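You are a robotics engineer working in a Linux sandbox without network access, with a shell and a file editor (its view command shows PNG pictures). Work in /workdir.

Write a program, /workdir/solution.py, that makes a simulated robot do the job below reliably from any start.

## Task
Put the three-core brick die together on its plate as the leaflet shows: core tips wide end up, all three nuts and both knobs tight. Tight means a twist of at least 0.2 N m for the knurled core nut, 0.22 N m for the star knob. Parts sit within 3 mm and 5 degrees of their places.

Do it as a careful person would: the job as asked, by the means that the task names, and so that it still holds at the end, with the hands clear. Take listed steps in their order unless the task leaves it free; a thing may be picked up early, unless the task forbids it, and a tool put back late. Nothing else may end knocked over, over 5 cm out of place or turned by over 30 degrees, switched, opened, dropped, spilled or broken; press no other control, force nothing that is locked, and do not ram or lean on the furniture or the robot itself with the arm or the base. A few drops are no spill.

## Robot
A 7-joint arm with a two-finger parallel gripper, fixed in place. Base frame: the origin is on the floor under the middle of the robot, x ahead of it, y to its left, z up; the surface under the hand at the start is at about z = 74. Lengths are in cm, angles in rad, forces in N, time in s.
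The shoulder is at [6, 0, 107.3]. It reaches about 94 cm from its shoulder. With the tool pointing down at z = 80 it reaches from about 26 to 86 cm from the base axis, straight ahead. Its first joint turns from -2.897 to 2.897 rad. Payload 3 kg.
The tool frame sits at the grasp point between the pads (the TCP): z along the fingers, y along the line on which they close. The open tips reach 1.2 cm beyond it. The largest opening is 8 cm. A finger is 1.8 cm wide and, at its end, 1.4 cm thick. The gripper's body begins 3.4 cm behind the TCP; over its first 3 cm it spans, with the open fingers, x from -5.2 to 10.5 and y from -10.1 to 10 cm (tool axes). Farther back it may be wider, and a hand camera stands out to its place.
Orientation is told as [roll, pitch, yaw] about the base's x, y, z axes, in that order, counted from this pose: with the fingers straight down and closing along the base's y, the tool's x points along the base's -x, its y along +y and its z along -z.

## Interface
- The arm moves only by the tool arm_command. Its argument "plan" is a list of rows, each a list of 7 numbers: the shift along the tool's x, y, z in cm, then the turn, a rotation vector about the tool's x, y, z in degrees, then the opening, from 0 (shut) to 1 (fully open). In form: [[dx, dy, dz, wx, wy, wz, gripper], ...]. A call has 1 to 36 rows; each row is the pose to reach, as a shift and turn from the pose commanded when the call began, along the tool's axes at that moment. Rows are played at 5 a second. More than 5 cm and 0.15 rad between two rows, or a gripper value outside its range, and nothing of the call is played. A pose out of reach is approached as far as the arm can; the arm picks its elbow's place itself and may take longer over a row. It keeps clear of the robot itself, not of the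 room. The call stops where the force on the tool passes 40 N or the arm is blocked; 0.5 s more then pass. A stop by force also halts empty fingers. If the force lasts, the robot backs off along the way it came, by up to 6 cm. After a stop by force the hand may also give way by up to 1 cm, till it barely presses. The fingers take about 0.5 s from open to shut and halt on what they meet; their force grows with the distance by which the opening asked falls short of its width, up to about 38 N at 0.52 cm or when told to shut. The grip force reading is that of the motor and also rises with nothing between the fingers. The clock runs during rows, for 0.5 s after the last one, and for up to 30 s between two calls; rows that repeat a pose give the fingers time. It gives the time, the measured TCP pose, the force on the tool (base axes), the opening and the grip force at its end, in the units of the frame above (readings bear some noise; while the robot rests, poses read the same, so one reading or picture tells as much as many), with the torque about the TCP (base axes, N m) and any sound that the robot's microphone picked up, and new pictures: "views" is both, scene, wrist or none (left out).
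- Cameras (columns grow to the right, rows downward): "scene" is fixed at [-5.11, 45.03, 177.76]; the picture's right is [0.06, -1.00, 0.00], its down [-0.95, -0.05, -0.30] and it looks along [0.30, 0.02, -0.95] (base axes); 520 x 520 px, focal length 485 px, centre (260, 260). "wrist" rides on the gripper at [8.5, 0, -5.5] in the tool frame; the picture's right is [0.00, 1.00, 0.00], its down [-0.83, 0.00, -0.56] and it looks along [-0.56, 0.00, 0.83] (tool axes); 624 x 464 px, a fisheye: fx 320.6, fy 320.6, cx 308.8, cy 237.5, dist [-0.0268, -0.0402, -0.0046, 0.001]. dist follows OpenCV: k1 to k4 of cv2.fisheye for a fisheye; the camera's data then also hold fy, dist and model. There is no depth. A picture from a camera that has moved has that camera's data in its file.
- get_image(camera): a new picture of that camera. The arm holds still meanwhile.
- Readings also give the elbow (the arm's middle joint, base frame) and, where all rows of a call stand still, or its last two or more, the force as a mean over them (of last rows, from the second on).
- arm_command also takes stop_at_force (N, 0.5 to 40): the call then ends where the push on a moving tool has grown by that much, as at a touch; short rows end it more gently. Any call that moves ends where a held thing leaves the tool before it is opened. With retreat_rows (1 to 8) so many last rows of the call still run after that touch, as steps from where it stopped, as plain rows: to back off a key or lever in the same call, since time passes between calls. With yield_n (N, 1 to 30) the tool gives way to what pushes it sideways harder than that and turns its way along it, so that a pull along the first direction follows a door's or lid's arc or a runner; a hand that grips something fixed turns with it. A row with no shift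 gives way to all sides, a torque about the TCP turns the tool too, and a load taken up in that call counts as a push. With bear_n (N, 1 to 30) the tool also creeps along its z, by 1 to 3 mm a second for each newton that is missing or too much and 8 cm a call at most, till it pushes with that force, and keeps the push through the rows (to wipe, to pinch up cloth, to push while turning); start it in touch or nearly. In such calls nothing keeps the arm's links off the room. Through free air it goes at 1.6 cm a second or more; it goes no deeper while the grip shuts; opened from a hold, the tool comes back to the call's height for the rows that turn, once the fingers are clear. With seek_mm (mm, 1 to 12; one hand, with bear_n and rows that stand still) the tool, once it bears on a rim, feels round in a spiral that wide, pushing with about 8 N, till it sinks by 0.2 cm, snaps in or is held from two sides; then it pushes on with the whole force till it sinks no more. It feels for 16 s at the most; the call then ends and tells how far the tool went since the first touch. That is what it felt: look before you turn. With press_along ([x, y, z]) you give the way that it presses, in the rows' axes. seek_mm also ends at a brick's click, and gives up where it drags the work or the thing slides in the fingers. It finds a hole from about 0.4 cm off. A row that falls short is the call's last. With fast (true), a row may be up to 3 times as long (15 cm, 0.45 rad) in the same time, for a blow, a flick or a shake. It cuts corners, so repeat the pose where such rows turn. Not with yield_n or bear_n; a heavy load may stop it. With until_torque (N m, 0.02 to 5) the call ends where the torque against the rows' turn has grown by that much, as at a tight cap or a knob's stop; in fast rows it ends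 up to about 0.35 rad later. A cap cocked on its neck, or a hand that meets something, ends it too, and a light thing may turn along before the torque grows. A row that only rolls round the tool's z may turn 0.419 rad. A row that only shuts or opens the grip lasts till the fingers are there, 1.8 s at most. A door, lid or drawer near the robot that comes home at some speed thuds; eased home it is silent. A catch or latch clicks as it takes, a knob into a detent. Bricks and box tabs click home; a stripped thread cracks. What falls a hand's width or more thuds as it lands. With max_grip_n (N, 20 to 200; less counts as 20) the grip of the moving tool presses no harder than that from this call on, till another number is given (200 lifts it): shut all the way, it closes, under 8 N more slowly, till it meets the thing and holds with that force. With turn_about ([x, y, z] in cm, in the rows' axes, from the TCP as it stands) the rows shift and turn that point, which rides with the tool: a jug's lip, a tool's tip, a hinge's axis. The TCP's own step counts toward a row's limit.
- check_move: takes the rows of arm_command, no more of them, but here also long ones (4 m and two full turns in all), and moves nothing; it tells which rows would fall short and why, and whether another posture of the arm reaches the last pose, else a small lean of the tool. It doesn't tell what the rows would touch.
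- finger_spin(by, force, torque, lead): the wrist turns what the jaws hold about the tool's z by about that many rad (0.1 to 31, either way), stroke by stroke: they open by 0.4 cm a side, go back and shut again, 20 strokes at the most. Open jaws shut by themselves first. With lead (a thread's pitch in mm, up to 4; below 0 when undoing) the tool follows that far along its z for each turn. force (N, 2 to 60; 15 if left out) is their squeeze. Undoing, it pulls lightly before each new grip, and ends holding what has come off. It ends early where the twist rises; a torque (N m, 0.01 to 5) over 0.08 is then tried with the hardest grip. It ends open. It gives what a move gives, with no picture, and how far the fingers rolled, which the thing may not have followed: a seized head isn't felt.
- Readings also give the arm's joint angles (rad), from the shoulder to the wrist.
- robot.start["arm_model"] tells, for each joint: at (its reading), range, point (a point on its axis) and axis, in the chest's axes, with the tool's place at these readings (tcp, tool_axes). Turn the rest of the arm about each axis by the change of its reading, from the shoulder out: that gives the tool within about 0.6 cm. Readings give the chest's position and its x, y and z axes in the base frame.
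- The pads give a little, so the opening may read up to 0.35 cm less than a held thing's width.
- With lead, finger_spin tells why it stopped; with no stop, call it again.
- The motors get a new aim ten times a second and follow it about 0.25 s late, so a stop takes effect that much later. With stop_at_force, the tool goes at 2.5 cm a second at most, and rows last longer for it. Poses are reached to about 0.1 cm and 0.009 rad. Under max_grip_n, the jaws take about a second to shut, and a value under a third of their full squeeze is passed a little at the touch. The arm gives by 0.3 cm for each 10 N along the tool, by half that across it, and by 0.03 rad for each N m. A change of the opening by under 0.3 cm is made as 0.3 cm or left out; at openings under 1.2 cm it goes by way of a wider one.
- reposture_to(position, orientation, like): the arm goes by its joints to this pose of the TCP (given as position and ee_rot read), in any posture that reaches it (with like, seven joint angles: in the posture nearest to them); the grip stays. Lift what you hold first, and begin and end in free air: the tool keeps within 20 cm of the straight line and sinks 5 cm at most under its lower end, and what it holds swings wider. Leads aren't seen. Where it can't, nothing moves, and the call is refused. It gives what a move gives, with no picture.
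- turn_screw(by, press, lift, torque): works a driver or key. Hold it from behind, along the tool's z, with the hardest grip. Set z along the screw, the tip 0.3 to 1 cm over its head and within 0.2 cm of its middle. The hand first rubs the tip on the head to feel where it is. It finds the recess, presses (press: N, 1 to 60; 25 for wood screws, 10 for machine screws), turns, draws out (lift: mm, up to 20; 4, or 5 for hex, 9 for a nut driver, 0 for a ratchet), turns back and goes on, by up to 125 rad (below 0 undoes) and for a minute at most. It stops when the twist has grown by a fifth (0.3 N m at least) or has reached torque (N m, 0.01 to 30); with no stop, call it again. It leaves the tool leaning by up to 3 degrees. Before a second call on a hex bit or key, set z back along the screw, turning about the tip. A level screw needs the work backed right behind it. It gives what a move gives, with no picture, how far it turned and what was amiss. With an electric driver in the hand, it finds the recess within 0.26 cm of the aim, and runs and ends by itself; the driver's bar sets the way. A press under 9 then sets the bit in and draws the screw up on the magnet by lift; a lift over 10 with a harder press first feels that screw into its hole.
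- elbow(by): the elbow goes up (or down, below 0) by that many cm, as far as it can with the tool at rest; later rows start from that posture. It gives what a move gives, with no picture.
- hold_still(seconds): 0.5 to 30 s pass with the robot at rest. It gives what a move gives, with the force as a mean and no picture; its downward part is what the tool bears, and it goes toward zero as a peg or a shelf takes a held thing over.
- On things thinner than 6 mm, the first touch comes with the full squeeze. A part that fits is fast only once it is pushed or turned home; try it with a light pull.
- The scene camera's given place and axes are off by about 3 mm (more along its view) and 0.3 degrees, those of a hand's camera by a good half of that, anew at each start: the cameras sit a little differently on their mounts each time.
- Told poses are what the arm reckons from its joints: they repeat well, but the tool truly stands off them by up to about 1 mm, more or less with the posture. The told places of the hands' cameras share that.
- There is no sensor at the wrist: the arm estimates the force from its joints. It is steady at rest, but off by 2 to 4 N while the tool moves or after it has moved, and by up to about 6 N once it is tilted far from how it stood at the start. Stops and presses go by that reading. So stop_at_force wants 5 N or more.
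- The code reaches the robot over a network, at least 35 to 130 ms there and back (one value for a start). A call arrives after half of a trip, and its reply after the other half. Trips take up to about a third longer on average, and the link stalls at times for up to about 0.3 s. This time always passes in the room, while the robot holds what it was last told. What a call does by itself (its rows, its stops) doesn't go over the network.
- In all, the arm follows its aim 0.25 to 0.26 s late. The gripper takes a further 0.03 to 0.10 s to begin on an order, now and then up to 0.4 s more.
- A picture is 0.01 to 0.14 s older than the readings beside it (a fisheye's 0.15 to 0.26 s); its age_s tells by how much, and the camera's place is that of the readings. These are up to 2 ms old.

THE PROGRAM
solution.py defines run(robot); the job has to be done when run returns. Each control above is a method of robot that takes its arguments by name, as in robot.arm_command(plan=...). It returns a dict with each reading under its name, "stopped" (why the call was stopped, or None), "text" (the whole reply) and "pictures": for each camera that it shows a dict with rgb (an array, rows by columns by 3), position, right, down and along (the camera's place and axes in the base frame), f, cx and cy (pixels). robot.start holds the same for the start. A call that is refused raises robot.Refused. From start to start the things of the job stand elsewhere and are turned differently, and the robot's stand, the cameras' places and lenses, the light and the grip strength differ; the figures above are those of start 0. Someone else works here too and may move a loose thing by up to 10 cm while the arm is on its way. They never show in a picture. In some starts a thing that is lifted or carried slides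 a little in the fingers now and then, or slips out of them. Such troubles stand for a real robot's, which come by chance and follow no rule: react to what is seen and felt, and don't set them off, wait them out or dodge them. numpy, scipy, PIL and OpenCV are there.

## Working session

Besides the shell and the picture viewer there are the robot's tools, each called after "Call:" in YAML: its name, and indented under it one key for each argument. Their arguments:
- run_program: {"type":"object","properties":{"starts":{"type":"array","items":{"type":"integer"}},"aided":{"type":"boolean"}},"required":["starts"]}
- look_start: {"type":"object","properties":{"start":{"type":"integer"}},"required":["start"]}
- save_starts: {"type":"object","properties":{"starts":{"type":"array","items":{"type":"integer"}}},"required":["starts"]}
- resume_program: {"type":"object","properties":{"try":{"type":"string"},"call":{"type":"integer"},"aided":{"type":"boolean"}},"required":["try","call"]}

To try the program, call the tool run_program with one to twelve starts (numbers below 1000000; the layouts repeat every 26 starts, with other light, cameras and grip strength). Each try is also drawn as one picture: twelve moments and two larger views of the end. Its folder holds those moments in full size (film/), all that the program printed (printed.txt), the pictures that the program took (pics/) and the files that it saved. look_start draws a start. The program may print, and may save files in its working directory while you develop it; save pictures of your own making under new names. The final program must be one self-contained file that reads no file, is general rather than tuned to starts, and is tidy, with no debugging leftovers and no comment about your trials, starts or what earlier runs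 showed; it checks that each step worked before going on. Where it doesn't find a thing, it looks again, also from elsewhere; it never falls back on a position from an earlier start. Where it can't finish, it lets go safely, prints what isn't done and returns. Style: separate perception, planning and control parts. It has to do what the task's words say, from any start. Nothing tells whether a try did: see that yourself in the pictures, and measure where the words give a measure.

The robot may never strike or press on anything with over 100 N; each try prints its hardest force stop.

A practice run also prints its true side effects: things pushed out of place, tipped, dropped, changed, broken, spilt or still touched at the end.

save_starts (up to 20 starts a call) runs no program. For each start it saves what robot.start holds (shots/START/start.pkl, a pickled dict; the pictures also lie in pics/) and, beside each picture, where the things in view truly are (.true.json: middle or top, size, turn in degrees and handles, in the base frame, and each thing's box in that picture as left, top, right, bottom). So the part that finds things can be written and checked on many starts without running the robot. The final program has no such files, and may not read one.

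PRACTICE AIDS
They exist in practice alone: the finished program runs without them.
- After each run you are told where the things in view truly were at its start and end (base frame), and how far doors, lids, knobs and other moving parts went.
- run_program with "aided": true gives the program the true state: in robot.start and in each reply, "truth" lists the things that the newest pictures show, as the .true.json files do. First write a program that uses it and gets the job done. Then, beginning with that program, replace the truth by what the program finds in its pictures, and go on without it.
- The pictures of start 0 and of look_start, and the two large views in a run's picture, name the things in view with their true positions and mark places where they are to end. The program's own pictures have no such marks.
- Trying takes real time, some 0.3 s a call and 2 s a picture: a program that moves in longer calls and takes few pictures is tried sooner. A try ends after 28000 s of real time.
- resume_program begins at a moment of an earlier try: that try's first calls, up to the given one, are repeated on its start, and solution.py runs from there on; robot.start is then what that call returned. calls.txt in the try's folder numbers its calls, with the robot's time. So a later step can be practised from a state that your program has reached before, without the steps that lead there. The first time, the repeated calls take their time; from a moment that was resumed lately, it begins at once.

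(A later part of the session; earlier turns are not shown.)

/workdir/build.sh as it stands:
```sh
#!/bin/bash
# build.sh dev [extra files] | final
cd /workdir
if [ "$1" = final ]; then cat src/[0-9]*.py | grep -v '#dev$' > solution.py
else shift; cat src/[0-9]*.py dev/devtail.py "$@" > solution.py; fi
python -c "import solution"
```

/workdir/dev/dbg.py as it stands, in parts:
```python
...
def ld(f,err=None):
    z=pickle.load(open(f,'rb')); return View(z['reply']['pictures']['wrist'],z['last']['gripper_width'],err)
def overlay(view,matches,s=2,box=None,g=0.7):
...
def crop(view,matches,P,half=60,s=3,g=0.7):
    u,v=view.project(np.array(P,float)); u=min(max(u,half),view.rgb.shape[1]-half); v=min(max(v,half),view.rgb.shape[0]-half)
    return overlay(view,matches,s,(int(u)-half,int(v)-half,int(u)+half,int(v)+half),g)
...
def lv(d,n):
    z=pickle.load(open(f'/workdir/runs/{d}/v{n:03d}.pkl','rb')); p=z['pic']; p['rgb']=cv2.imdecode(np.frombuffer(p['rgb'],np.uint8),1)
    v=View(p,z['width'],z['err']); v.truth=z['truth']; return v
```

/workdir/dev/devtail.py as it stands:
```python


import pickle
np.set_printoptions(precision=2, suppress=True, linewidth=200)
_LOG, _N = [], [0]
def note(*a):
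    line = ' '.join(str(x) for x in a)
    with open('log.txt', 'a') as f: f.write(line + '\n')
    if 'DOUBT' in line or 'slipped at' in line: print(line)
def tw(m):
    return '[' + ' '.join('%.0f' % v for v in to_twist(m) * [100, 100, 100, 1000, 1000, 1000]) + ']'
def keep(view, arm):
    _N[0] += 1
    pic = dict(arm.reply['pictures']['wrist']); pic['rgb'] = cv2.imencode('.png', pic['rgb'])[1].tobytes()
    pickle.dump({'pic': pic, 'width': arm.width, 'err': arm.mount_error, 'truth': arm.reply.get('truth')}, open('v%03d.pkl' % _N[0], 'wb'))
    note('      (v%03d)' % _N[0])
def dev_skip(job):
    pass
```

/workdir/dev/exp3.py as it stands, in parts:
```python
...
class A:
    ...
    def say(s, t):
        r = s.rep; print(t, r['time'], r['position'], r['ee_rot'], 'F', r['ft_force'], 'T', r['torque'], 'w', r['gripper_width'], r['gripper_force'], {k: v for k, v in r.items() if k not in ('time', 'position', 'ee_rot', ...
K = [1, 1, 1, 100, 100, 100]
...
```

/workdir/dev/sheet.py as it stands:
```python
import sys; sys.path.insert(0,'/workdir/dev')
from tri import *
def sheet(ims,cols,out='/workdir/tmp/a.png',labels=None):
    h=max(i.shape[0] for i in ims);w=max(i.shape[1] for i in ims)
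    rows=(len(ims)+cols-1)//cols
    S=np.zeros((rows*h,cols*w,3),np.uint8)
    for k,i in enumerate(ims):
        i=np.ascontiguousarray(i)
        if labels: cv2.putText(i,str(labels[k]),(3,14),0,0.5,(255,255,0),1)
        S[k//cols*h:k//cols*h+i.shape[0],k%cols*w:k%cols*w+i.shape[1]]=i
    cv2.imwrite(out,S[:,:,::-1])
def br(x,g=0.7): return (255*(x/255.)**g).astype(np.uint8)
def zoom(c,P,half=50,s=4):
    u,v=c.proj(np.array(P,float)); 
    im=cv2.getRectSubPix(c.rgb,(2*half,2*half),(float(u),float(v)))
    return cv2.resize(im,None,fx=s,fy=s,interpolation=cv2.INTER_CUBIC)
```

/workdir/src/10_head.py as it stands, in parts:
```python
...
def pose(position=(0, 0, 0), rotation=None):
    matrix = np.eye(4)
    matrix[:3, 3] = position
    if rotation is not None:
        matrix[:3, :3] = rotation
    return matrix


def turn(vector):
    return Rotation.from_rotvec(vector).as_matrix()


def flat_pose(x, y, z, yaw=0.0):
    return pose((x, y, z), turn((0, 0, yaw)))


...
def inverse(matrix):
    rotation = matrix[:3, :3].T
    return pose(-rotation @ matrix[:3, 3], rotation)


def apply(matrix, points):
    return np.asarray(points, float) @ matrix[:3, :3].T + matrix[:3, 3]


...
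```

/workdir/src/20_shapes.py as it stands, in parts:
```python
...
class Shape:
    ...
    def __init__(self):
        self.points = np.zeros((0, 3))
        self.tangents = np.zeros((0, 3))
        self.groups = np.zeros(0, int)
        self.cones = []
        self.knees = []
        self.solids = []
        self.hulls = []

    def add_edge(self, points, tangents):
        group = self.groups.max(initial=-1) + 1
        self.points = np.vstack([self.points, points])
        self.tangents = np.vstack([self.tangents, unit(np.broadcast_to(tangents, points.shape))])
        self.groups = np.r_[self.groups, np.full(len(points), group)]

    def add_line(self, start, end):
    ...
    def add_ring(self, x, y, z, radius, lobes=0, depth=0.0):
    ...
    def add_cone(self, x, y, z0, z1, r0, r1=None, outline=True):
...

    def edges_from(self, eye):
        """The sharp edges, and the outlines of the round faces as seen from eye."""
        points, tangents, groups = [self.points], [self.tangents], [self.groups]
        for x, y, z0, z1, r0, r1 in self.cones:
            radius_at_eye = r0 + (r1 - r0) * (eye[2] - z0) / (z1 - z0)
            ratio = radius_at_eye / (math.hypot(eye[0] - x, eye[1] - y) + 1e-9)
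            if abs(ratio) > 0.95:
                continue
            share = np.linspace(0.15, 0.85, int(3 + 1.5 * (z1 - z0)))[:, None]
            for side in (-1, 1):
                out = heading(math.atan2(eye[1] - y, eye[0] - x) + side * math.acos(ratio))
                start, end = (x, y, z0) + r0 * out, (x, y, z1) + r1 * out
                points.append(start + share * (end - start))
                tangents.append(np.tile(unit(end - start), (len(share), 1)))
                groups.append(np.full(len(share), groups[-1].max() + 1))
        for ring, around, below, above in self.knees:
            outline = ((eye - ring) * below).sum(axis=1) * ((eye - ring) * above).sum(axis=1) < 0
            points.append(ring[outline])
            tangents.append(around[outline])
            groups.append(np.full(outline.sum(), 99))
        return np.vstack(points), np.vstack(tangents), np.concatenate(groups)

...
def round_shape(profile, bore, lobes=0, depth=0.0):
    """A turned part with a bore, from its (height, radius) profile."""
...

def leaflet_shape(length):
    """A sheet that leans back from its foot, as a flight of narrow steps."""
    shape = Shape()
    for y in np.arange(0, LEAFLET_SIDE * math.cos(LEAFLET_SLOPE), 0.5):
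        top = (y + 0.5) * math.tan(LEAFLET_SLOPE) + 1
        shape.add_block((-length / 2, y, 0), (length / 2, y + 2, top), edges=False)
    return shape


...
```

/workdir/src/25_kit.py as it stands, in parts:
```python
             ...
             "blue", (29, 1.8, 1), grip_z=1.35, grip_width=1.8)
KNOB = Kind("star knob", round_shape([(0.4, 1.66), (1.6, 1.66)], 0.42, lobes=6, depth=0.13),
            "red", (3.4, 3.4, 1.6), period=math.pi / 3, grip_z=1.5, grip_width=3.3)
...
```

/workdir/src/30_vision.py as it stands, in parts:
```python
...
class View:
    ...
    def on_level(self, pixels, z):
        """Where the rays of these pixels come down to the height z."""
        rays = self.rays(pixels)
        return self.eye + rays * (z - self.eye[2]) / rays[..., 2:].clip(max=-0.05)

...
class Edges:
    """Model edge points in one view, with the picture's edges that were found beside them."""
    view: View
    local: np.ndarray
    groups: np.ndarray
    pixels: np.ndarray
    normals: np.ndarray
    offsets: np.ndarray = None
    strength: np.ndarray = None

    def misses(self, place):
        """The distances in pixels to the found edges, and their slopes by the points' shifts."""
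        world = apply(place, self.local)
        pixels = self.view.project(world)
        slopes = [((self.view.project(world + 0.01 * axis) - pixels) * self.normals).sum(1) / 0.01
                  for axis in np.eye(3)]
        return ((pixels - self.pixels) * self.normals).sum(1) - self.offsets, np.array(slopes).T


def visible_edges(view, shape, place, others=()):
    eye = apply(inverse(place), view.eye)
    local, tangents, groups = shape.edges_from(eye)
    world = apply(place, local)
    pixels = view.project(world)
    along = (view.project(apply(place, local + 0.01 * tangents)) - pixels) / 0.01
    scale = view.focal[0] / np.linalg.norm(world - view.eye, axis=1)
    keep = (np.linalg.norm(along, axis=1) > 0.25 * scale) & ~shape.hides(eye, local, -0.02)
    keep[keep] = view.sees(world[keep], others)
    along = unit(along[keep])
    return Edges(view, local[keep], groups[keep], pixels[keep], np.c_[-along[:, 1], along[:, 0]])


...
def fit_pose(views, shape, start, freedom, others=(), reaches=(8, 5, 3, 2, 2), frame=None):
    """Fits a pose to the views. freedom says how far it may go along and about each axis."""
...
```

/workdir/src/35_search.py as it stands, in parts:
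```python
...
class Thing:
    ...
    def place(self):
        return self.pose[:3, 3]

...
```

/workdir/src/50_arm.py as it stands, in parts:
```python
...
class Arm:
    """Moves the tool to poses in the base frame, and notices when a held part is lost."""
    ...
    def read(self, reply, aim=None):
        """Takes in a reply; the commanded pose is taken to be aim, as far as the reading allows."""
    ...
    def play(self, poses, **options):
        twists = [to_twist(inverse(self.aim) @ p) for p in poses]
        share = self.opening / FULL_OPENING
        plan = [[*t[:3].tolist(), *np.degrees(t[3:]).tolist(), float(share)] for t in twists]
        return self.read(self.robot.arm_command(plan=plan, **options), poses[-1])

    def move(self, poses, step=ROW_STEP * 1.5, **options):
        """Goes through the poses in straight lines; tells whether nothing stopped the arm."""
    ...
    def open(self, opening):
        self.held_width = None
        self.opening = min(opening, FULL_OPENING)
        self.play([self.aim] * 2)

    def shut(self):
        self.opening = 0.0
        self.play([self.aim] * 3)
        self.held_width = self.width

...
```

```bash
cd /workdir; for s in 8 3; do echo == $s; grep 'X \|sits\|^core\|40 N\|DOUBT' runs/010_start$s/log.txt | sed "s/'position'.*'ft_force'/F/; s/'gripper_width'/w/; s/'gripper_force'/gf/" | grep -v 'X sweep' | cut -c1-$((s==8?520:300)); done
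```

```text
== 8
core bridge [0. 0.] t 52.2
   X down 0 [-0.01  0.05  0.06] [0.1, 2.0, 3.5]
      sits 0.74 248 [-2 -2 1 1 2 -1]
core sleeve [-7.2  0. ] t 81.3
   X down 0.15 [ 0.2  -0.    5.03] [-0.2, 0.9, 2.2]
   X seek [ 0.03 -0.09  0.1 ] 5.599999999999994 {'stopped': 'stopped in row 3: it sank and bears again, or is held from two sides; the commanded pose is now the measured one', 'time': 110.5, F: [-1.3, 1.2, 3.1], 'mean force': [-0.49, 1.15, 7.64], 'torque': [-0.18, -0.31, 0.04], w: 1.71, gf: 35.0, "joints allow a turn about the tool's z of": [2.618, -4.538], 'the tool went since the first touch': [-0.16, 0.14, -4.92], 'stopped in row 3': 'it sank and bears again, or is held from two sides; the commanded pose is now 
      sits 0.73 31 [4 0 -4 -0 1 -0]
core sleeve [0. 0.] t 115.1
   X down 0.35 [ 0.4  -0.02  5.03] [1.0, 1.2, 2.2]
   X seek [ 0.14 -0.07  0.08] 6.599999999999994 {'stopped': 'stopped in row 3: it sank and bears again, or is held from two sides; the commanded pose is now the measured one', 'time': 141.6, F: [0.2, 1.1, 2.8], 'mean force': [-0.15, 0.94, 7.55], 'torque': [-0.24, -0.07, -0.04], w: 1.69, gf: 35.2, "joints allow a turn about the tool's z of": [2.793, -4.538], 'the tool went since the first touch': [-0.19, 0.26, -4.93], 'stopped in row 3': 'it sank and bears again, or is held from two sides; the commanded pose is now 
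      sits 0.26 33 [2 -0 -9 0 1 -0]
   DOUBT
core sleeve [7.2 0. ] t 146.3
   X down 0.15 [0.14 0.05 3.31] [0.4, 1.4, 0.2]
      sits 0.73 31 [3 -0 -4 0 1 -0]
core tip [-7.2  0. ] t 176.1
   X seek [-0.02 -0.1   0.11] 6.399999999999977 {'stopped': 'stopped in row 3: it sank and bears again, or is held from two sides; the commanded pose is now the measured one', 'time': 201.2, F: [0.1, 1.6, 3.4], 'mean force': [-0.95, 1.63, 7.53], 'torque': [-0.35, -0.21, 0.3], w: 3.33, gf: 34.9, "joints allow a turn about the tool's z of": [2.443, -4.712], 'the tool went since the first touch': [-0.1, 0.19, -1.43], 'stopped in row 3': 'it sank and bears again, or is held from two sides; the commanded pose is now the
      sits 0.65 81 [-2 -1 0 0 -0 0]
core tip [0. 0.] t 205.7
   X seek [ 0.04 -0.04  0.09] 5.800000000000011 {'stopped': 'stopped in row 3: it sank and bears again, or is held from two sides; the commanded pose is now the measured one', 'time': 230.3, F: [-0.9, 0.6, 3.2], 'mean force': [-0.73, 1.24, 7.57], 'torque': [-0.13, -0.21, 0.12], w: 3.29, gf: 34.9, "joints allow a turn about the tool's z of": [2.793, -4.538], 'the tool went since the first touch': [-0.16, 0.27, -3.14], 'stopped in row 3': 'it sank and bears again, or is held from two sides; the commanded pose is now 
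      sits 0.71 81 [2 -2 5 1 1 0]
core tip [7.2 0. ] t 234.9
   X down 0 [0.   0.01 1.48] [0.1, 1.7, 0.7]
   X seek [-0.15 -0.07  0.06] 8.0 {'stopped': 'stopped in row 3: it sank and bears again, or is held from two sides; the commanded pose is now the measured one', 'time': 266.7, F: [-1.5, 0.5, 2.6], 'mean force': [-1.21, 0.75, 7.91], 'torque': [-0.36, -0.2, 0.17], w: 3.33, gf: 34.6, "joints allow a turn about the tool's z of": [2.793, -4.538], 'the tool went since the first touch': [-0.16, 0.19, -0.02], 'stopped in row 3': 'it sank and bears again, or is held from two sides; the commanded pose is now the measured on
      sits 0.60 88 [-8 1 -7 -0 -2 0]
core nut [-7.2  0. ] t 271.3
   X down 0.15 [0.15 0.06 1.06] [0.5, 2.2, 0.6]
      stopped: stopped in row 3: the force on the tool passed its limit at 40 N (the readings are from after the stop); the c [53.59, 12.19, 82.26] [-0.7, 2.3, -2.8] 2.55
   X seek [ 0.03 -0.15  0.88] 3.3000000000000114 {'stopped': 'stopped in row 3: the force on the tool passed its limit at 40 N (the readings are from after the stop); the commanded pose is now the measured one', 'time': 295.2, F: [-0.7, 2.3, -2.8], 'mean force': [-0.75, 1.85, 7.97], 'torque': [-0.01, -0.03, 0.19], w: 2.55, gf: 35.4, "joints allow a turn about the tool's z of": [2.618, -4.538], 'the tool went since the first touch': [-0.25, 0.11, -0.18], 'stops so far': '1, the hardest at 40 N', 'stopped in row 3': 
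   X down 0 [0.03 0.02 0.89] [-2.9, 2.1, 10.1]
   X seek [-0.08 -0.09  0.84] 6.7999999999999545 {'stopped': 'stopped in row 3: it sank and bears again, or is held from two sides; the commanded pose is now the measured one', 'time': 308.9, F: [-0.7, 0.3, 2.2], 'mean force': [-0.11, 0.48, 9.2], 'torque': [-0.07, -0.37, 0.13], w: 2.53, gf: 34.9, "joints allow a turn about the tool's z of": [2.618, -4.538], 'the tool went since the first touch': [-0.09, 0.09, -0.03], 'stops so far': '1, the hardest at 40 N', 'stopped in row 3': 'it sank and bears again, or is held 
   X spin {'stopped': None, 'time': 371.6, F: [-1.5, 1.2, 1.0], 'mean force': [-1.4, 1.25, 1.23], 'torque': [-0.16, -0.2, 0.06], w: 4.05, gf: 0.1, 'stops so far': '1, the hardest at 40 N', 'fingers rolled': 17.977, 'strokes': 7}
   X spin {'stopped': None, 'time': 431.5, F: [-0.3, 2.3, 0.7], 'mean force': [-0.52, 2.03, 0.59], 'torque': [-0.05, -0.08, 0.14], w: 4.05, gf: 0.0, 'stops so far': '1, the hardest at 40 N', 'fingers rolled': 15.708, 'strokes': 6}
   X spin {'stopped': 'the twist at the wrist rose to the torque asked for', 'time': 464.9, F: [-1.6, 2.0, 1.8], 'mean force': [-1.71, 1.97, 1.81], 'torque': [-0.31, -0.2, 0.12], w: 3.93, gf: 0.0, 'stops so far': '1, the hardest at 40 N', 'fingers rolled': 4.102, 'strokes': 4}
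   X shut {'stopped': None, 'time': 472.9, F: [-0.4, 2.1, 1.0], 'mean force': [-0.53, 1.96, 1.18], 'torque': [-0.25, -0.02, -0.01], w: 2.53, gf: 34.9, "joints allow a turn about the tool's z of": [3.491, -3.665], 'stops so far': '1, the hardest at 40 N'}
      sits 0.86 59 [5 4 9 -1 1 0]
core nut [0. 0.] t 547.5
   X down 0.3 [0.28 0.07 1.04] [-1.4, 1.3, 2.0]
   X seek [-0.05 -0.16  0.83] 9.799999999999955 {'stopped': 'stopped in row 3: it sank and bears again, or is held from two sides; the commanded pose is now the measured one', 'time': 580.8, F: [0.3, 1.4, 0.5], 'mean force': [-1.02, 0.95, 8.32], 'torque': [-0.2, -0.08, 0.1], w: 2.58, gf: 35.0, "joints allow a turn about the tool's z of": [2.618, -4.538], 'the tool went since the first touch': [-0.27, 0.33, -0.19], 'stops so far': '1, the hardest at 40 N', 'stopped in row 3': 'it sank and bears again, or is held fro
   X spin {'stopped': None, 'time': 642.7, F: [-0.5, 1.2, 1.3], 'mean force': [-0.51, 0.9, 1.19], 'torque': [-0.09, 0.02, 0.06], w: 4.1, gf: 0.0, 'stops so far': '1, the hardest at 40 N', 'fingers rolled': 17.977, 'strokes': 7}
   X spin {'stopped': None, 'time': 702.4, F: [-1.0, 1.3, 1.4], 'mean force': [-1.21, 1.33, 1.27], 'torque': [-0.24, -0.09, 0.13], w: 4.1, gf: 0.1, 'stops so far': '1, the hardest at 40 N', 'fingers rolled': 15.708, 'strokes': 6}
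   X spin {'stopped': 'the twist at the wrist rose to the torque asked for', 'time': 754.5, F: [-0.6, 1.0, 0.7], 'mean force': [-0.66, 0.94, 0.75], 'torque': [-0.16, -0.19, 0.12], w: 4.03, gf: 0.1, 'stops so far': '1, the hardest at 40 N', 'fingers rolled': 5.568, 'strokes': 7}
   X shut {'stopped': None, 'time': 762.5, F: [-0.8, 0.7, 1.7], 'mean force': [-0.8, 0.67, 1.7], 'torque': [-0.29, -0.27, 0.17], w: 2.53, gf: 34.8, "joints allow a turn about the tool's z of": [3.142, -4.189], 'stops so far': '1, the hardest at 40 N'}
      sits 0.94 59 [5 0 6 -0 1 -0]
core nut [7.2 0. ] t 837.5
   X down 0.45 [0.44 0.   1.05] [-0.2, 1.7, 3.1]
   X seek [-0.07 -0.38  0.84] 11.799999999999955 {'stopped': 'stopped in row 3: it sank and bears again, or is held from two sides; the commanded pose is now the measured one', 'time': 873.8, F: [-0.5, -0.3, 1.4], 'mean force': [-0.2, 0.24, 9.42], 'torque': [-0.08, -0.02, 0.13], w: 2.58, gf: 34.7, "joints allow a turn about the tool's z of": [2.967, -4.189], 'the tool went since the first touch': [-0.44, 0.52, -0.19], 'stops so far': '1, the hardest at 40 N', 'stopped in row 3': 'it sank and bears again, or is held
   X spin {'stopped': None, 'time': 936.0, F: [-1.0, 1.9, 0.6], 'mean force': [-1.02, 1.8, 0.66], 'torque': [-0.33, -0.24, -0.09], w: 4.05, gf: 0.1, 'stops so far': '1, the hardest at 40 N', 'fingers rolled': 18.326, 'strokes': 7}
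   X spin {'stopped': None, 'time': 995.6, F: [0.5, 1.3, 1.8], 'mean force': [0.19, 1.55, 1.92], 'torque': [-0.14, -0.08, 0.11], w: 4.05, gf: 0.1, 'stops so far': '1, the hardest at 40 N', 'fingers rolled': 15.708, 'strokes': 6}
   X spin {'stopped': 'the twist at the wrist rose to the torque asked for', 'time': 1047.3, F: [-0.4, 1.0, 0.2], 'mean force': [-0.47, 0.92, 0.19], 'torque': [-0.2, -0.19, 0.15], w: 4.03, gf: 0.0, 'stops so far': '1, the hardest at 40 N', 'fingers rolled': 6.336, 'strokes': 6}
   X shut {'stopped': None, 'time': 1055.4, F: [0.0, 1.6, 1.4], 'mean force': [-0.13, 1.65, 1.53], 'torque': [-0.2, -0.19, -0.01], w: 2.53, gf: 35.5, "joints allow a turn about the tool's z of": [3.316, -3.84], 'stops so far': '1, the hardest at 40 N'}
      sits 0.87 59 [4 0 -0 0 1 -0]
== 3
core bridge [0. 0.] t 56.1
   X down 0 [0.03 0.04 0.03] [-1.5, -1.3, -0.2]
      sits 0.73 244 [2 1 1 2 -0 0]
core sleeve [-7.2  0. ] t 84.9
   X down 0.15 [0.15 0.03 3.26] [-1.0, 0.4, -0.8]
   X seek [ 0.06  0.09 -0.04] 4.1000000000000085 {'stopped': 'stopped in row 3: it sank and bears again, or is held from two sides; the commanded pose is now the measured one', 'time': 115.9, F: [-0.4, -0.2, -0.1], 'mean force': [-1.0, -1.24, 4.38], 'torque': [-0.01, 0.06, -0.07], w: 1.73, gf: 22.3,
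      sits 0.77 50 [4 2 18 -0 1 -0]
core sleeve [0. 0.] t 120.8
   X down 0.35 [ 0.34 -0.    4.87] [-1.9, -0.7, 0.0]
   X seek [0.05 0.12 3.16] 5.299999999999983 {'stopped': 'stopped in row 3: it sank and bears again, or is held from two sides; the commanded pose is now the measured one', 'time': 149.2, F: [-1.1, -0.4, 1.3], 'mean force': [-0.99, -0.08, 6.72], 'torque': [0.1, -0.2, 0.18], w: 1.73, gf: 22.7, "joint
   X down 0 [0.03 0.05 0.09] [-0.5, 0.2, 1.7]
      sits 0.87 31 [0 1 1 -0 0 0]
core sleeve [7.2 0. ] t 163.3
   X down 0.15 [0.12 0.05 0.09] [-2.0, 0.4, -0.1]
      sits 0.40 32 [5 -0 -4 -0 1 0]
   DOUBT
core tip [-7.2  0. ] t 208.1
   X seek [-0.11  0.09  0.08] 10.199999999999989 {'stopped': 'stopped in row 3: it sank and bears again, or is held from two sides; the commanded pose is now the measured one', 'time': 239.7, F: [-0.1, -0.6, 0.2], 'mean force': [-1.41, -1.44, 5.92], 'torque': [-0.19, 0.07, 0.02], w: 3.26, gf: 23.1, 
      sits 0.72 81 [-7 -1 -3 1 -2 0]
core tip [0. 0.] t 244.3
   X seek [0.01 0.04 1.46] 5.5 {'stopped': 'stopped in row 3: it sank and bears again, or is held from two sides; the commanded pose is now the measured one', 'time': 269.6, F: [-0.3, -0.8, -0.2], 'mean force': [-0.97, 0.07, 6.96], 'torque': [0.04, 0.05, 0.13], w: 3.35, gf: 23.1, "joints allow a tur
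   X seek [0.11 0.08 0.07] 5.399999999999977 {'stopped': 'stopped in row 3: it sank and bears again, or is held from two sides; the commanded pose is now the measured one', 'time': 281.2, F: [-2.0, -1.7, 0.5], 'mean force': [-1.75, -1.65, 4.88], 'torque': [0.14, -0.1, -0.01], w: 3.35, gf: 22.9, "joi
      sits 0.76 86 [8 1 6 -0 2 -0]
core tip [7.2 0. ] t 286.1
   X down 0 [-0.02 -0.01  1.48] [-0.6, -2.1, -1.6]
   X seek [ 0.15  0.16 -0.09] 18.099999999999966 {'stopped': None, 'time': 353.7, F: [-9.0, 8.2, 8.0], 'mean force': [-2.31, -0.72, 7.08], 'torque': [0.26, -0.02, 0.08], w: 3.26, gf: 22.9, "joints allow a turn about the tool's z of": [2.618, -4.189], 'the tool went since the first touch': [0.15, -0.
      sits 0.73 84 [3 1 11 -0 1 -0]
core nut [-7.2  0. ] t 359.0
   X down 0.15 [0.12 0.06 0.78] [-2.2, 1.1, 3.9]
   X spin {'stopped': None, 'time': 439.5, F: [0.2, -1.3, -1.6], 'mean force': [0.28, -1.28, -1.86], 'torque': [0.11, 0.04, 0.04], w: 4.1, gf: 0.0, 'fingers rolled': 17.453, 'strokes': 7}
   X spin {'stopped': None, 'time': 508.2, F: [-1.1, -1.4, -0.5], 'mean force': [-1.22, -1.3, -0.77], 'torque': [0.07, -0.09, 0.07], w: 4.05, gf: 0.1, 'fingers rolled': 18.85, 'strokes': 7}
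   X spin {'stopped': 'the twist at the wrist rose to the torque asked for', 'time': 558.5, F: [-2.2, 1.5, -0.4], 'mean force': [-2.17, 1.41, -0.41], 'torque': [-0.18, -0.13, 0.06], w: 3.94, gf: 0.1, 'fingers rolled': 6.807, 'strokes': 6}
   X shut {'stopped': None, 'time': 567.0, F: [-2.1, 0.2, 1.0], 'mean force': [-2.0, 0.55, 0.66], 'torque': [-0.11, -0.05, 0.1], w: 2.53, gf: 22.6, "joints allow a turn about the tool's z of": [3.665, -2.967]}
      sits 0.98 59 [1 1 4 -0 0 -0]
core nut [0. 0.] t 646.5
   X down 0.3 [0.25 0.08 1.01] [-2.5, -2.4, 10.0]
   X seek [ 0.04 -0.23  0.8 ] 16.800000000000068 {'stopped': None, 'time': 685.2, F: [6.6, -0.6, 5.8], 'mean force': [-1.86, -0.19, 7.39], 'torque': [0.0, -0.09, 0.05], w: 2.53, gf: 22.9, "joints allow a turn about the tool's z of": [2.269, -4.363], 'the tool went since the first touch': [-0.4, -0.0
   X spin {'stopped': None, 'time': 745.7, F: [-1.1, -0.9, 0.7], 'mean force': [-1.14, -0.91, 0.52], 'torque': [0.03, -0.06, 0.09], w: 3.94, gf: 0.2, 'fingers rolled': 17.628, 'strokes': 7}
   X spin {'stopped': None, 'time': 814.4, F: [0.5, -2.6, -1.4], 'mean force': [0.13, -2.49, -1.38], 'torque': [0.18, 0.0, -0.02], w: 3.94, gf: 0.0, 'fingers rolled': 18.85, 'strokes': 7}
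   X spin {'stopped': 'the twist at the wrist rose to the torque asked for', 'time': 862.2, F: [-1.5, -0.6, -0.5], 'mean force': [-1.46, -0.5, -0.49], 'torque': [-0.05, -0.2, -0.03], w: 3.98, gf: 0.1, 'fingers rolled': 7.435, 'strokes': 5}
   X shut {'stopped': None, 'time': 870.7, F: [-2.6, 1.1, -0.9], 'mean force': [-2.6, 1.02, -0.9], 'torque': [-0.2, -0.27, -0.17], w: 2.57, gf: 23.5, "joints allow a turn about the tool's z of": [1.92, -4.887]}
      sits 0.75 77 [2 -1 11 0 1 -0]
core nut [7.2 0. ] t 950.2
   X down 0.45 [0.38 0.05 1.03] [-4.1, -1.3, 9.8]
   X seek [ 0.07 -0.16  0.86] 10.200000000000045 {'stopped': 'stopped in row 3: it sank and bears again, or is held from two sides; the commanded pose is now the measured one', 'time': 978.5, F: [-1.9, -0.6, 0.5], 'mean force': [-2.3, 0.55, 7.35], 'torque': [0.02, -0.01, 0.01], w: 2.53, gf: 22.5, "j
   X spin {'stopped': None, 'time': 1039.3, F: [0.3, -1.6, -1.6], 'mean force': [0.26, -1.83, -1.65], 'torque': [0.08, 0.03, 0.04], w: 3.94, gf: 0.0, 'fingers rolled': 17.802, 'strokes': 7}
   X spin {'stopped': None, 'time': 1108.0, F: [0.0, 1.1, -1.0], 'mean force': [0.1, 1.02, -1.02], 'torque': [-0.09, -0.12, 0.0], w: 3.94, gf: 0.1, 'fingers rolled': 18.85, 'strokes': 7}
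   X spin {'stopped': None, 'time': 1171.6, F: [-0.3, -1.6, 1.3], 'mean force': [-0.56, -1.63, 1.12], 'torque': [0.15, 0.08, -0.01], w: 4.01, gf: 0.1, 'fingers rolled': 15.708, 'strokes': 6}
   X spin {'stopped': 'it turns too hard, or the strokes slip, at about 0.33 N m', 'time': 1227.5, F: [-1.0, 0.9, 1.0], 'mean force': [-0.95, 0.83, 1.01], 'torque': [-0.18, -0.14, -0.06], w: 4.1, gf: 0.1, 'fingers rolled': 6.981, 'strokes': 7}
   X shut {'stopped': None, 'time': 1236.0, F: [0.1, 1.6, 1.8], 'mean force': [0.23, 1.7, 1.87], 'torque': [-0.42, -0.04, -0.03], w: 2.6, gf: 22.9, "joints allow a turn about the tool's z of": [2.443, -4.363]}
      sits 0.92 59 [2 -1 2 0 0 0]
```

```bash
cd /workdir; cat > dev/t5.py <<'E'
import numpy as np, matplotlib
E
python - <<'E'
import re,numpy as np,cv2
im=np.full((600,1500,3),255,np.uint8)
for r,s in enumerate((8,3)):
    L=[l for l in open(f'/workdir/runs/010_start{s}/log.txt') if 'X sweep' in l]
    for k in range(3):
        ox,oy=k*500+380,r*300+170
        for t in (-.4,-.2,0,.2,.4,.6): cv2.line(im,(k*500,int(oy-t*250)),(k*500+490,int(oy-t*250)),(200,200,200) if t else (0,0,0)); cv2.putText(im,str(t),(k*500,int(oy-t*250)),0,.4,(0,0,0))
        for a in np.arange(-.8,.3,.1): cv2.line(im,(int(ox+a*450),r*300),(int(ox+a*450),r*300+295),(225,225,225))
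        for j,c in enumerate([(150,150,150),(150,150,150),(0,0,255),(255,0,0),(0,160,0)]):
            p=np.array([[float(x) for x in w.split(':')] for w in L[k*5+j].split()[3:]])
            q=np.c_[ox+p[:,0]*450,oy+p[:,1]*250].astype(np.int32)
            cv2.polylines(im,[q],False,c,1,cv2.LINE_AA)
            for u in q: cv2.circle(im,tuple(int(v) for v in u),2,c,-1)
cv2.imwrite('/workdir/tmp/b.png',im)
E
cat > dev/t5.py <<'E'
from dbg import *
ims=[]
for s in (8,3):
    n=len(glob.glob(f'/workdir/runs/010_start{s}/v*.pkl'))
    for k in (n-1,n): ims.append(br(lv(f'010_start{s}',k).rgb,0.7))
sheet(ims,2)
E
cd dev; python t5.py
```

```text
(no output)
```

View /workdir/tmp/b.png

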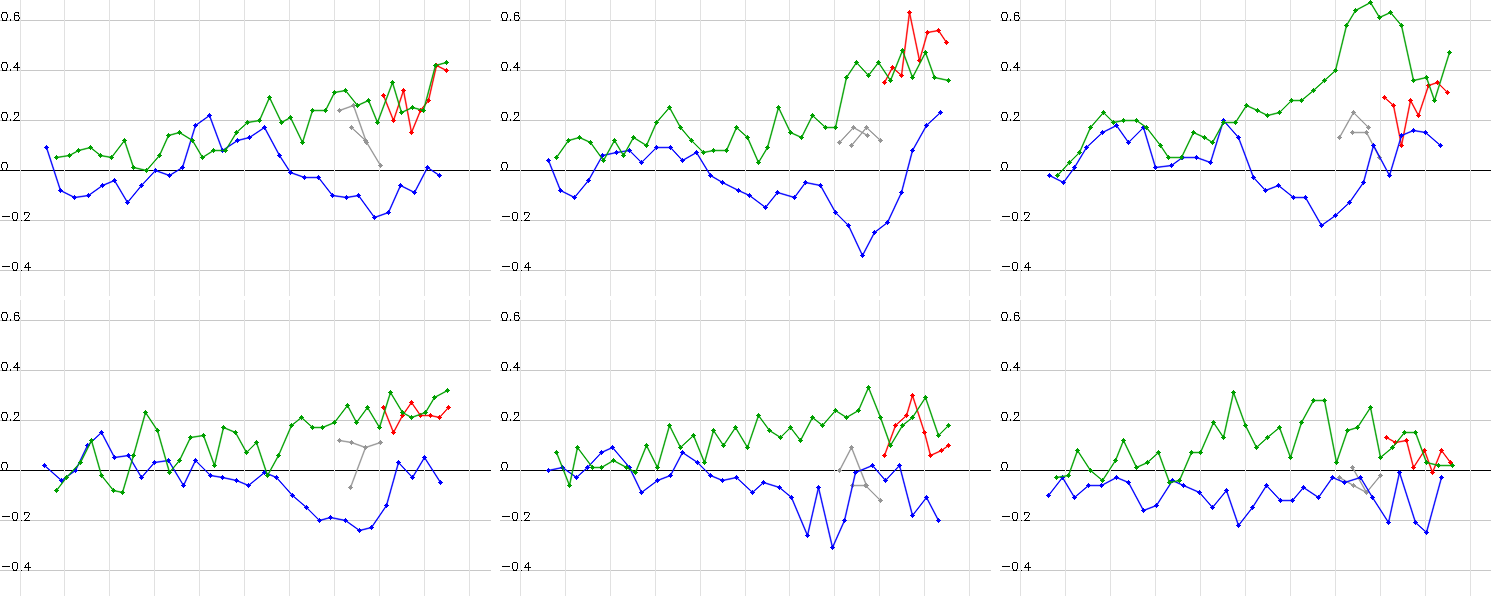

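View /workdir/tmp/a.png

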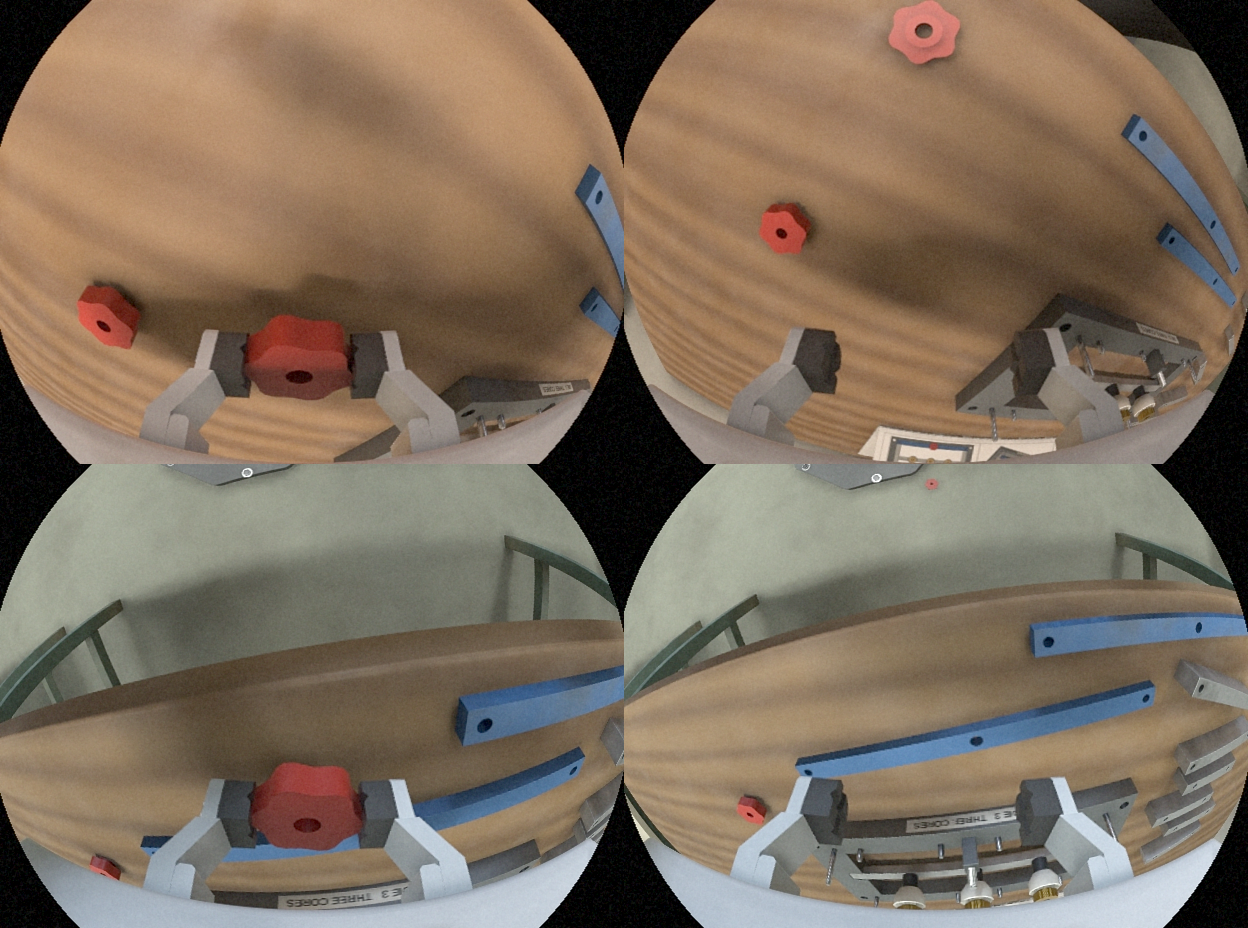

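```bash
cd /workdir; grep -n 'finger_spin' runs/010_start3/calls.txt | tail -2; cat > dev/x6.py <<'E'

def run(robot):
    arm = Arm(robot); arm.opening = 4.1
    base = arm.aim
    def sweep(n, d):
        out = []
        for _ in range(n):
            out.append(-arm.play([arm.aim @ flat_pose(0, 0, 0, d)] * 2)['torque'][2])
        return np.array(out)
    def yaw():
        r = arm.play([arm.aim] * 2, views='wrist')
        return [(t['centre'], t['yaw']) for t in r['truth'] if 'nut' in t['name']]
    print(yaw())
    F, G = [], []
    for k in range(6):
        arm.move([base @ flat_pose(0, 0, 0, -0.8 + 0.13 * k)])
        F.append(sweep(6, 0.05)[1:].mean())
        arm.shut(); w = arm.width
        g = sweep(12, 0.05); G.append(g[3:].mean())
        arm.open(4.1)
        F.append(sweep(6, 0.05)[1:].mean())
        print(k, w, g, '%.2f %.2f' % tuple(F[-2:]), yaw())
    print('free', np.mean(F), np.std(F), 'gripped', np.mean(G), np.std(G))
E
./build.sh dev dev/x6.py
```

```text
366:366 1171.6 s finger_spin
367:367 1227.5 s finger_spin
```

Call:
resume_program:
  try: "010_start3"
  call: 367
  aided: true

```text
start 3: the program ran to its end; ended at 1415 s after 169 calls; force stops 0; side effects: none; picture: runs/011_start3/film.png
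truly, at the start (base frame, cm): core bridge middle [33.4, 45.2, 77.1], turned -47.0 degrees; core sleeve middle [67.6, 52.8, 74.9], turned 3.0 degrees; core tip middle [56.2, 19.1, 75.1], turned 140.0 degrees; core sleeve middle [40.2, 21.3, 74.9], turned 139.0 degrees; core tip middle [57.3, 36.0, 75.1], turned 33.0 degrees; core sleeve middle [63.0, 45.2, 74.9], turned -92.0 degrees; core tip middle [76.8, 50.5, 75.1], turned 153.0 degrees; short liner middle [15.2, 72.4, 75.5], turned -47.0 degrees; short liner middle [20.6, 74.0, 75.5], turned -47.0 degrees; short liner middle [21.0, 80.5, 75.5], turned -49.0 degrees; short liner middle [26.1, 85.5, 75.5], turned 150.0 degrees; long liner middle [9.2, 61.3, 75.5], turned -62.0 degrees; clamp bar middle [9.2, 52.5, 74.5], turned -45.0 degrees; long liner middle [12.0, 69.4, 75.5], turned -44.0 degrees; clamp bar middle [27.2, 44.1, 74.5], turned -40.0 degrees; knurled core nut middle [39.1, 27.9, 74.6], turned 102.0 degrees
truly, at the end (base frame, cm): core bridge middle [41.5, 55.7, 78.0], turned -46.0 degrees; core sleeve middle [46.5, 50.6, 77.0], turned -2.0 degrees; core tip middle [36.4, 60.9, 79.0], turned 135.0 degrees; core sleeve middle [36.4, 60.9, 77.0], turned 137.0 degrees; core tip middle [41.5, 55.7, 79.0], turned 42.0 degrees; core sleeve middle [41.5, 55.7, 77.0], turned -79.0 degrees; core tip middle [46.5, 50.6, 79.0], turned -4.0 degrees; short liner middle [15.2, 72.4, 75.5], turned -47.0 degrees; short liner middle [20.6, 74.0, 75.5], turned -47.0 degrees; short liner middle [21.0, 80.5, 75.5], turned -49.0 degrees; short liner middle [26.1, 85.5, 75.5], turned 150.0 degrees; long liner middle [9.2, 61.3, 75.5], turned -62.0 degrees; clamp bar middle [9.2, 52.5, 74.5], turned -45.0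 degrees; long liner middle [12.0, 69.4, 75.5], turned -44.0 degrees; clamp bar middle [27.2, 44.1, 74.5], turned -40.0 degrees; knurled core nut middle [36.4, 60.8, 80.8], turned 83.0 degrees
[([36.4, 60.9, 80.8], 83.0)]
0 2.6 [-0.3  -0.11  0.03 -0.03  0.04 -0.22 -0.39 -0.34 -0.17 -0.21 -0.15 -0.17] 0.02 0.01 [([36.4, 60.8, 80.8], 83.0)]
1 2.58 [-0.07 -0.01  0.15 -0.17 -0.11 -0.04 -0.17 -0.17 -0.1  -0.02 -0.14 -0.16] -0.00 0.02 [([36.4, 60.8, 80.8], 83.0)]
2 2.55 [-0.2  -0.27 -0.26 -0.2  -0.17 -0.18 -0.08  0.01 -0.12 -0.09  0.04 -0.12] 0.01 -0.02 [([36.4, 60.8, 80.8], 83.0)]
3 2.53 [-0.28 -0.23 -0.26 -0.1  -0.11 -0.16 -0.03 -0.02 -0.01 -0.16 -0.37 -0.33] 0.02 0.00 [([36.4, 60.8, 80.8], 83.0)]
4 2.58 [-0.13 -0.16 -0.13  0.08 -0.07 -0.08 -0.2  -0.17 -0.32 -0.3  -0.12 -0.08] -0.01 0.03 [([36.4, 60.8, 80.8], 83.0)]
5 2.6 [-0.22  0.08  0.02  0.02 -0.11 -0.25 -0.25 -0.15 -0.16  0.03 -0.13 -0.09] -0.03 -0.00 [([36.4, 60.8, 80.8], 83.0)]
free 0.0033333333333333322 0.01677961726487096 gripped -0.13462962962962963 0.025462121198207507
```

```bash
cd /workdir; cat > dev/t6.py <<'E'
from dbg import *
v=lv('010_start8',len(glob.glob('/workdir/runs/010_start8/v*.pkl')))
def knob(rh):
    s=round_shape([(0.4,1.66),(1.6,1.66)],0.42,6,0.13); s.add_ring(0,0,0,rh); s.add_ring(0,0,0,.42); s.add_cone(0,0,0,.4,rh); return s
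c=v.on_level(np.array([300,31.]),75.4)
for rh in (.9,.95,1.0,1.05,1.1):
    fs=[fit_pose([v],knob(rh),flat_pose(c[0],c[1],75.6,y)@pose(rotation=turn((math.pi,0,0))),np.array([.5,.5,.03,0,0,.3])) for y in (0,.35,.7)]
    f=max(fs,key=lambda f:f.support); print(rh,f.support,f.count)
sheet([crop(v,f.edges,c,45,8,1)],1)
E
cd dev; python t6.py; cd ..; python - <<'E'
s=open('src/20_shapes.py').read()
s=s.replace('''    def edges_from(self, eye):''','''    def add_shape(self, other, place):
        """Joins another shape to this one, at a pose that is turned about z only."""
        back, rotation = inverse(place), place[:3, :3]
        self.add_edge(apply(place, other.points), other.tangents @ rotation.T)
        self.cones += [(*apply(place, (x, y, z0)), z1 + place[2, 3], r0, r1)
                       for x, y, z0, z1, r0, r1 in other.cones]
        self.solids += [np.c_[planes[:, :3] @ back[:3, :3], planes[:, 3] - planes[:, :3] @ back[:3, 3]]
                        for planes in other.solids]
        self.hulls += [apply(place, hull) for hull in other.hulls]

    def edges_from(self, eye):''')
# groups are not used anywhere
s=s.replace("        self.groups = np.zeros(0, int)\n","")
s=s.replace("        group = self.groups.max(initial=-1) + 1\n","")
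s=s.replace("        self.groups = np.r_[self.groups, np.full(len(points), group)]\n","")
s=s.replace("points, tangents, groups = [self.points], [self.tangents], [self.groups]","points, tangents = [self.points], [self.tangents]")
s=s.replace("                groups.append(np.full(len(share), groups[-1].max() + 1))\n","")
s=s.replace("            groups.append(np.full(outline.sum(), 99))\n","")
s=s.replace("np.vstack(tangents), np.concatenate(groups)","np.vstack(tangents)")
s=s.replace('''def leaflet_shape(''','''def knob_shape():
    """A six-lobed star on a round hub."""
    shape = round_shape([(0.4, 1.66), (1.6, 1.66)], 0.42, lobes=6, depth=0.13)
    shape.add_shape(round_shape([(0, 1.0), (0.4, 1.0)], 0.42), np.eye(4))
    return shape


def leaflet_shape(''')
open('src/20_shapes.py','w').write(s)
s=open('src/25_kit.py').read()
s=s.replace('round_shape([(0.4, 1.66), (1.6, 1.66)], 0.42, lobes=6, depth=0.13)','knob_shape()')
open('src/25_kit.py','w').write(s)
s=open('src/30_vision.py').read()
s=s.replace("    groups: np.ndarray\n","").replace("local, tangents, groups = shape","local, tangents = shape").replace("groups[keep], ","")
open('src/30_vision.py','w').write(s)
E
grep -n groups src/2*.py src/30*.py
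```

```text
0.9 0.7133864164352417 106
0.95 0.5932502150535583 107
1.0 0.5928382873535156 108
1.05 0.5982575416564941 108
1.1 0.5975449681282043 109
```

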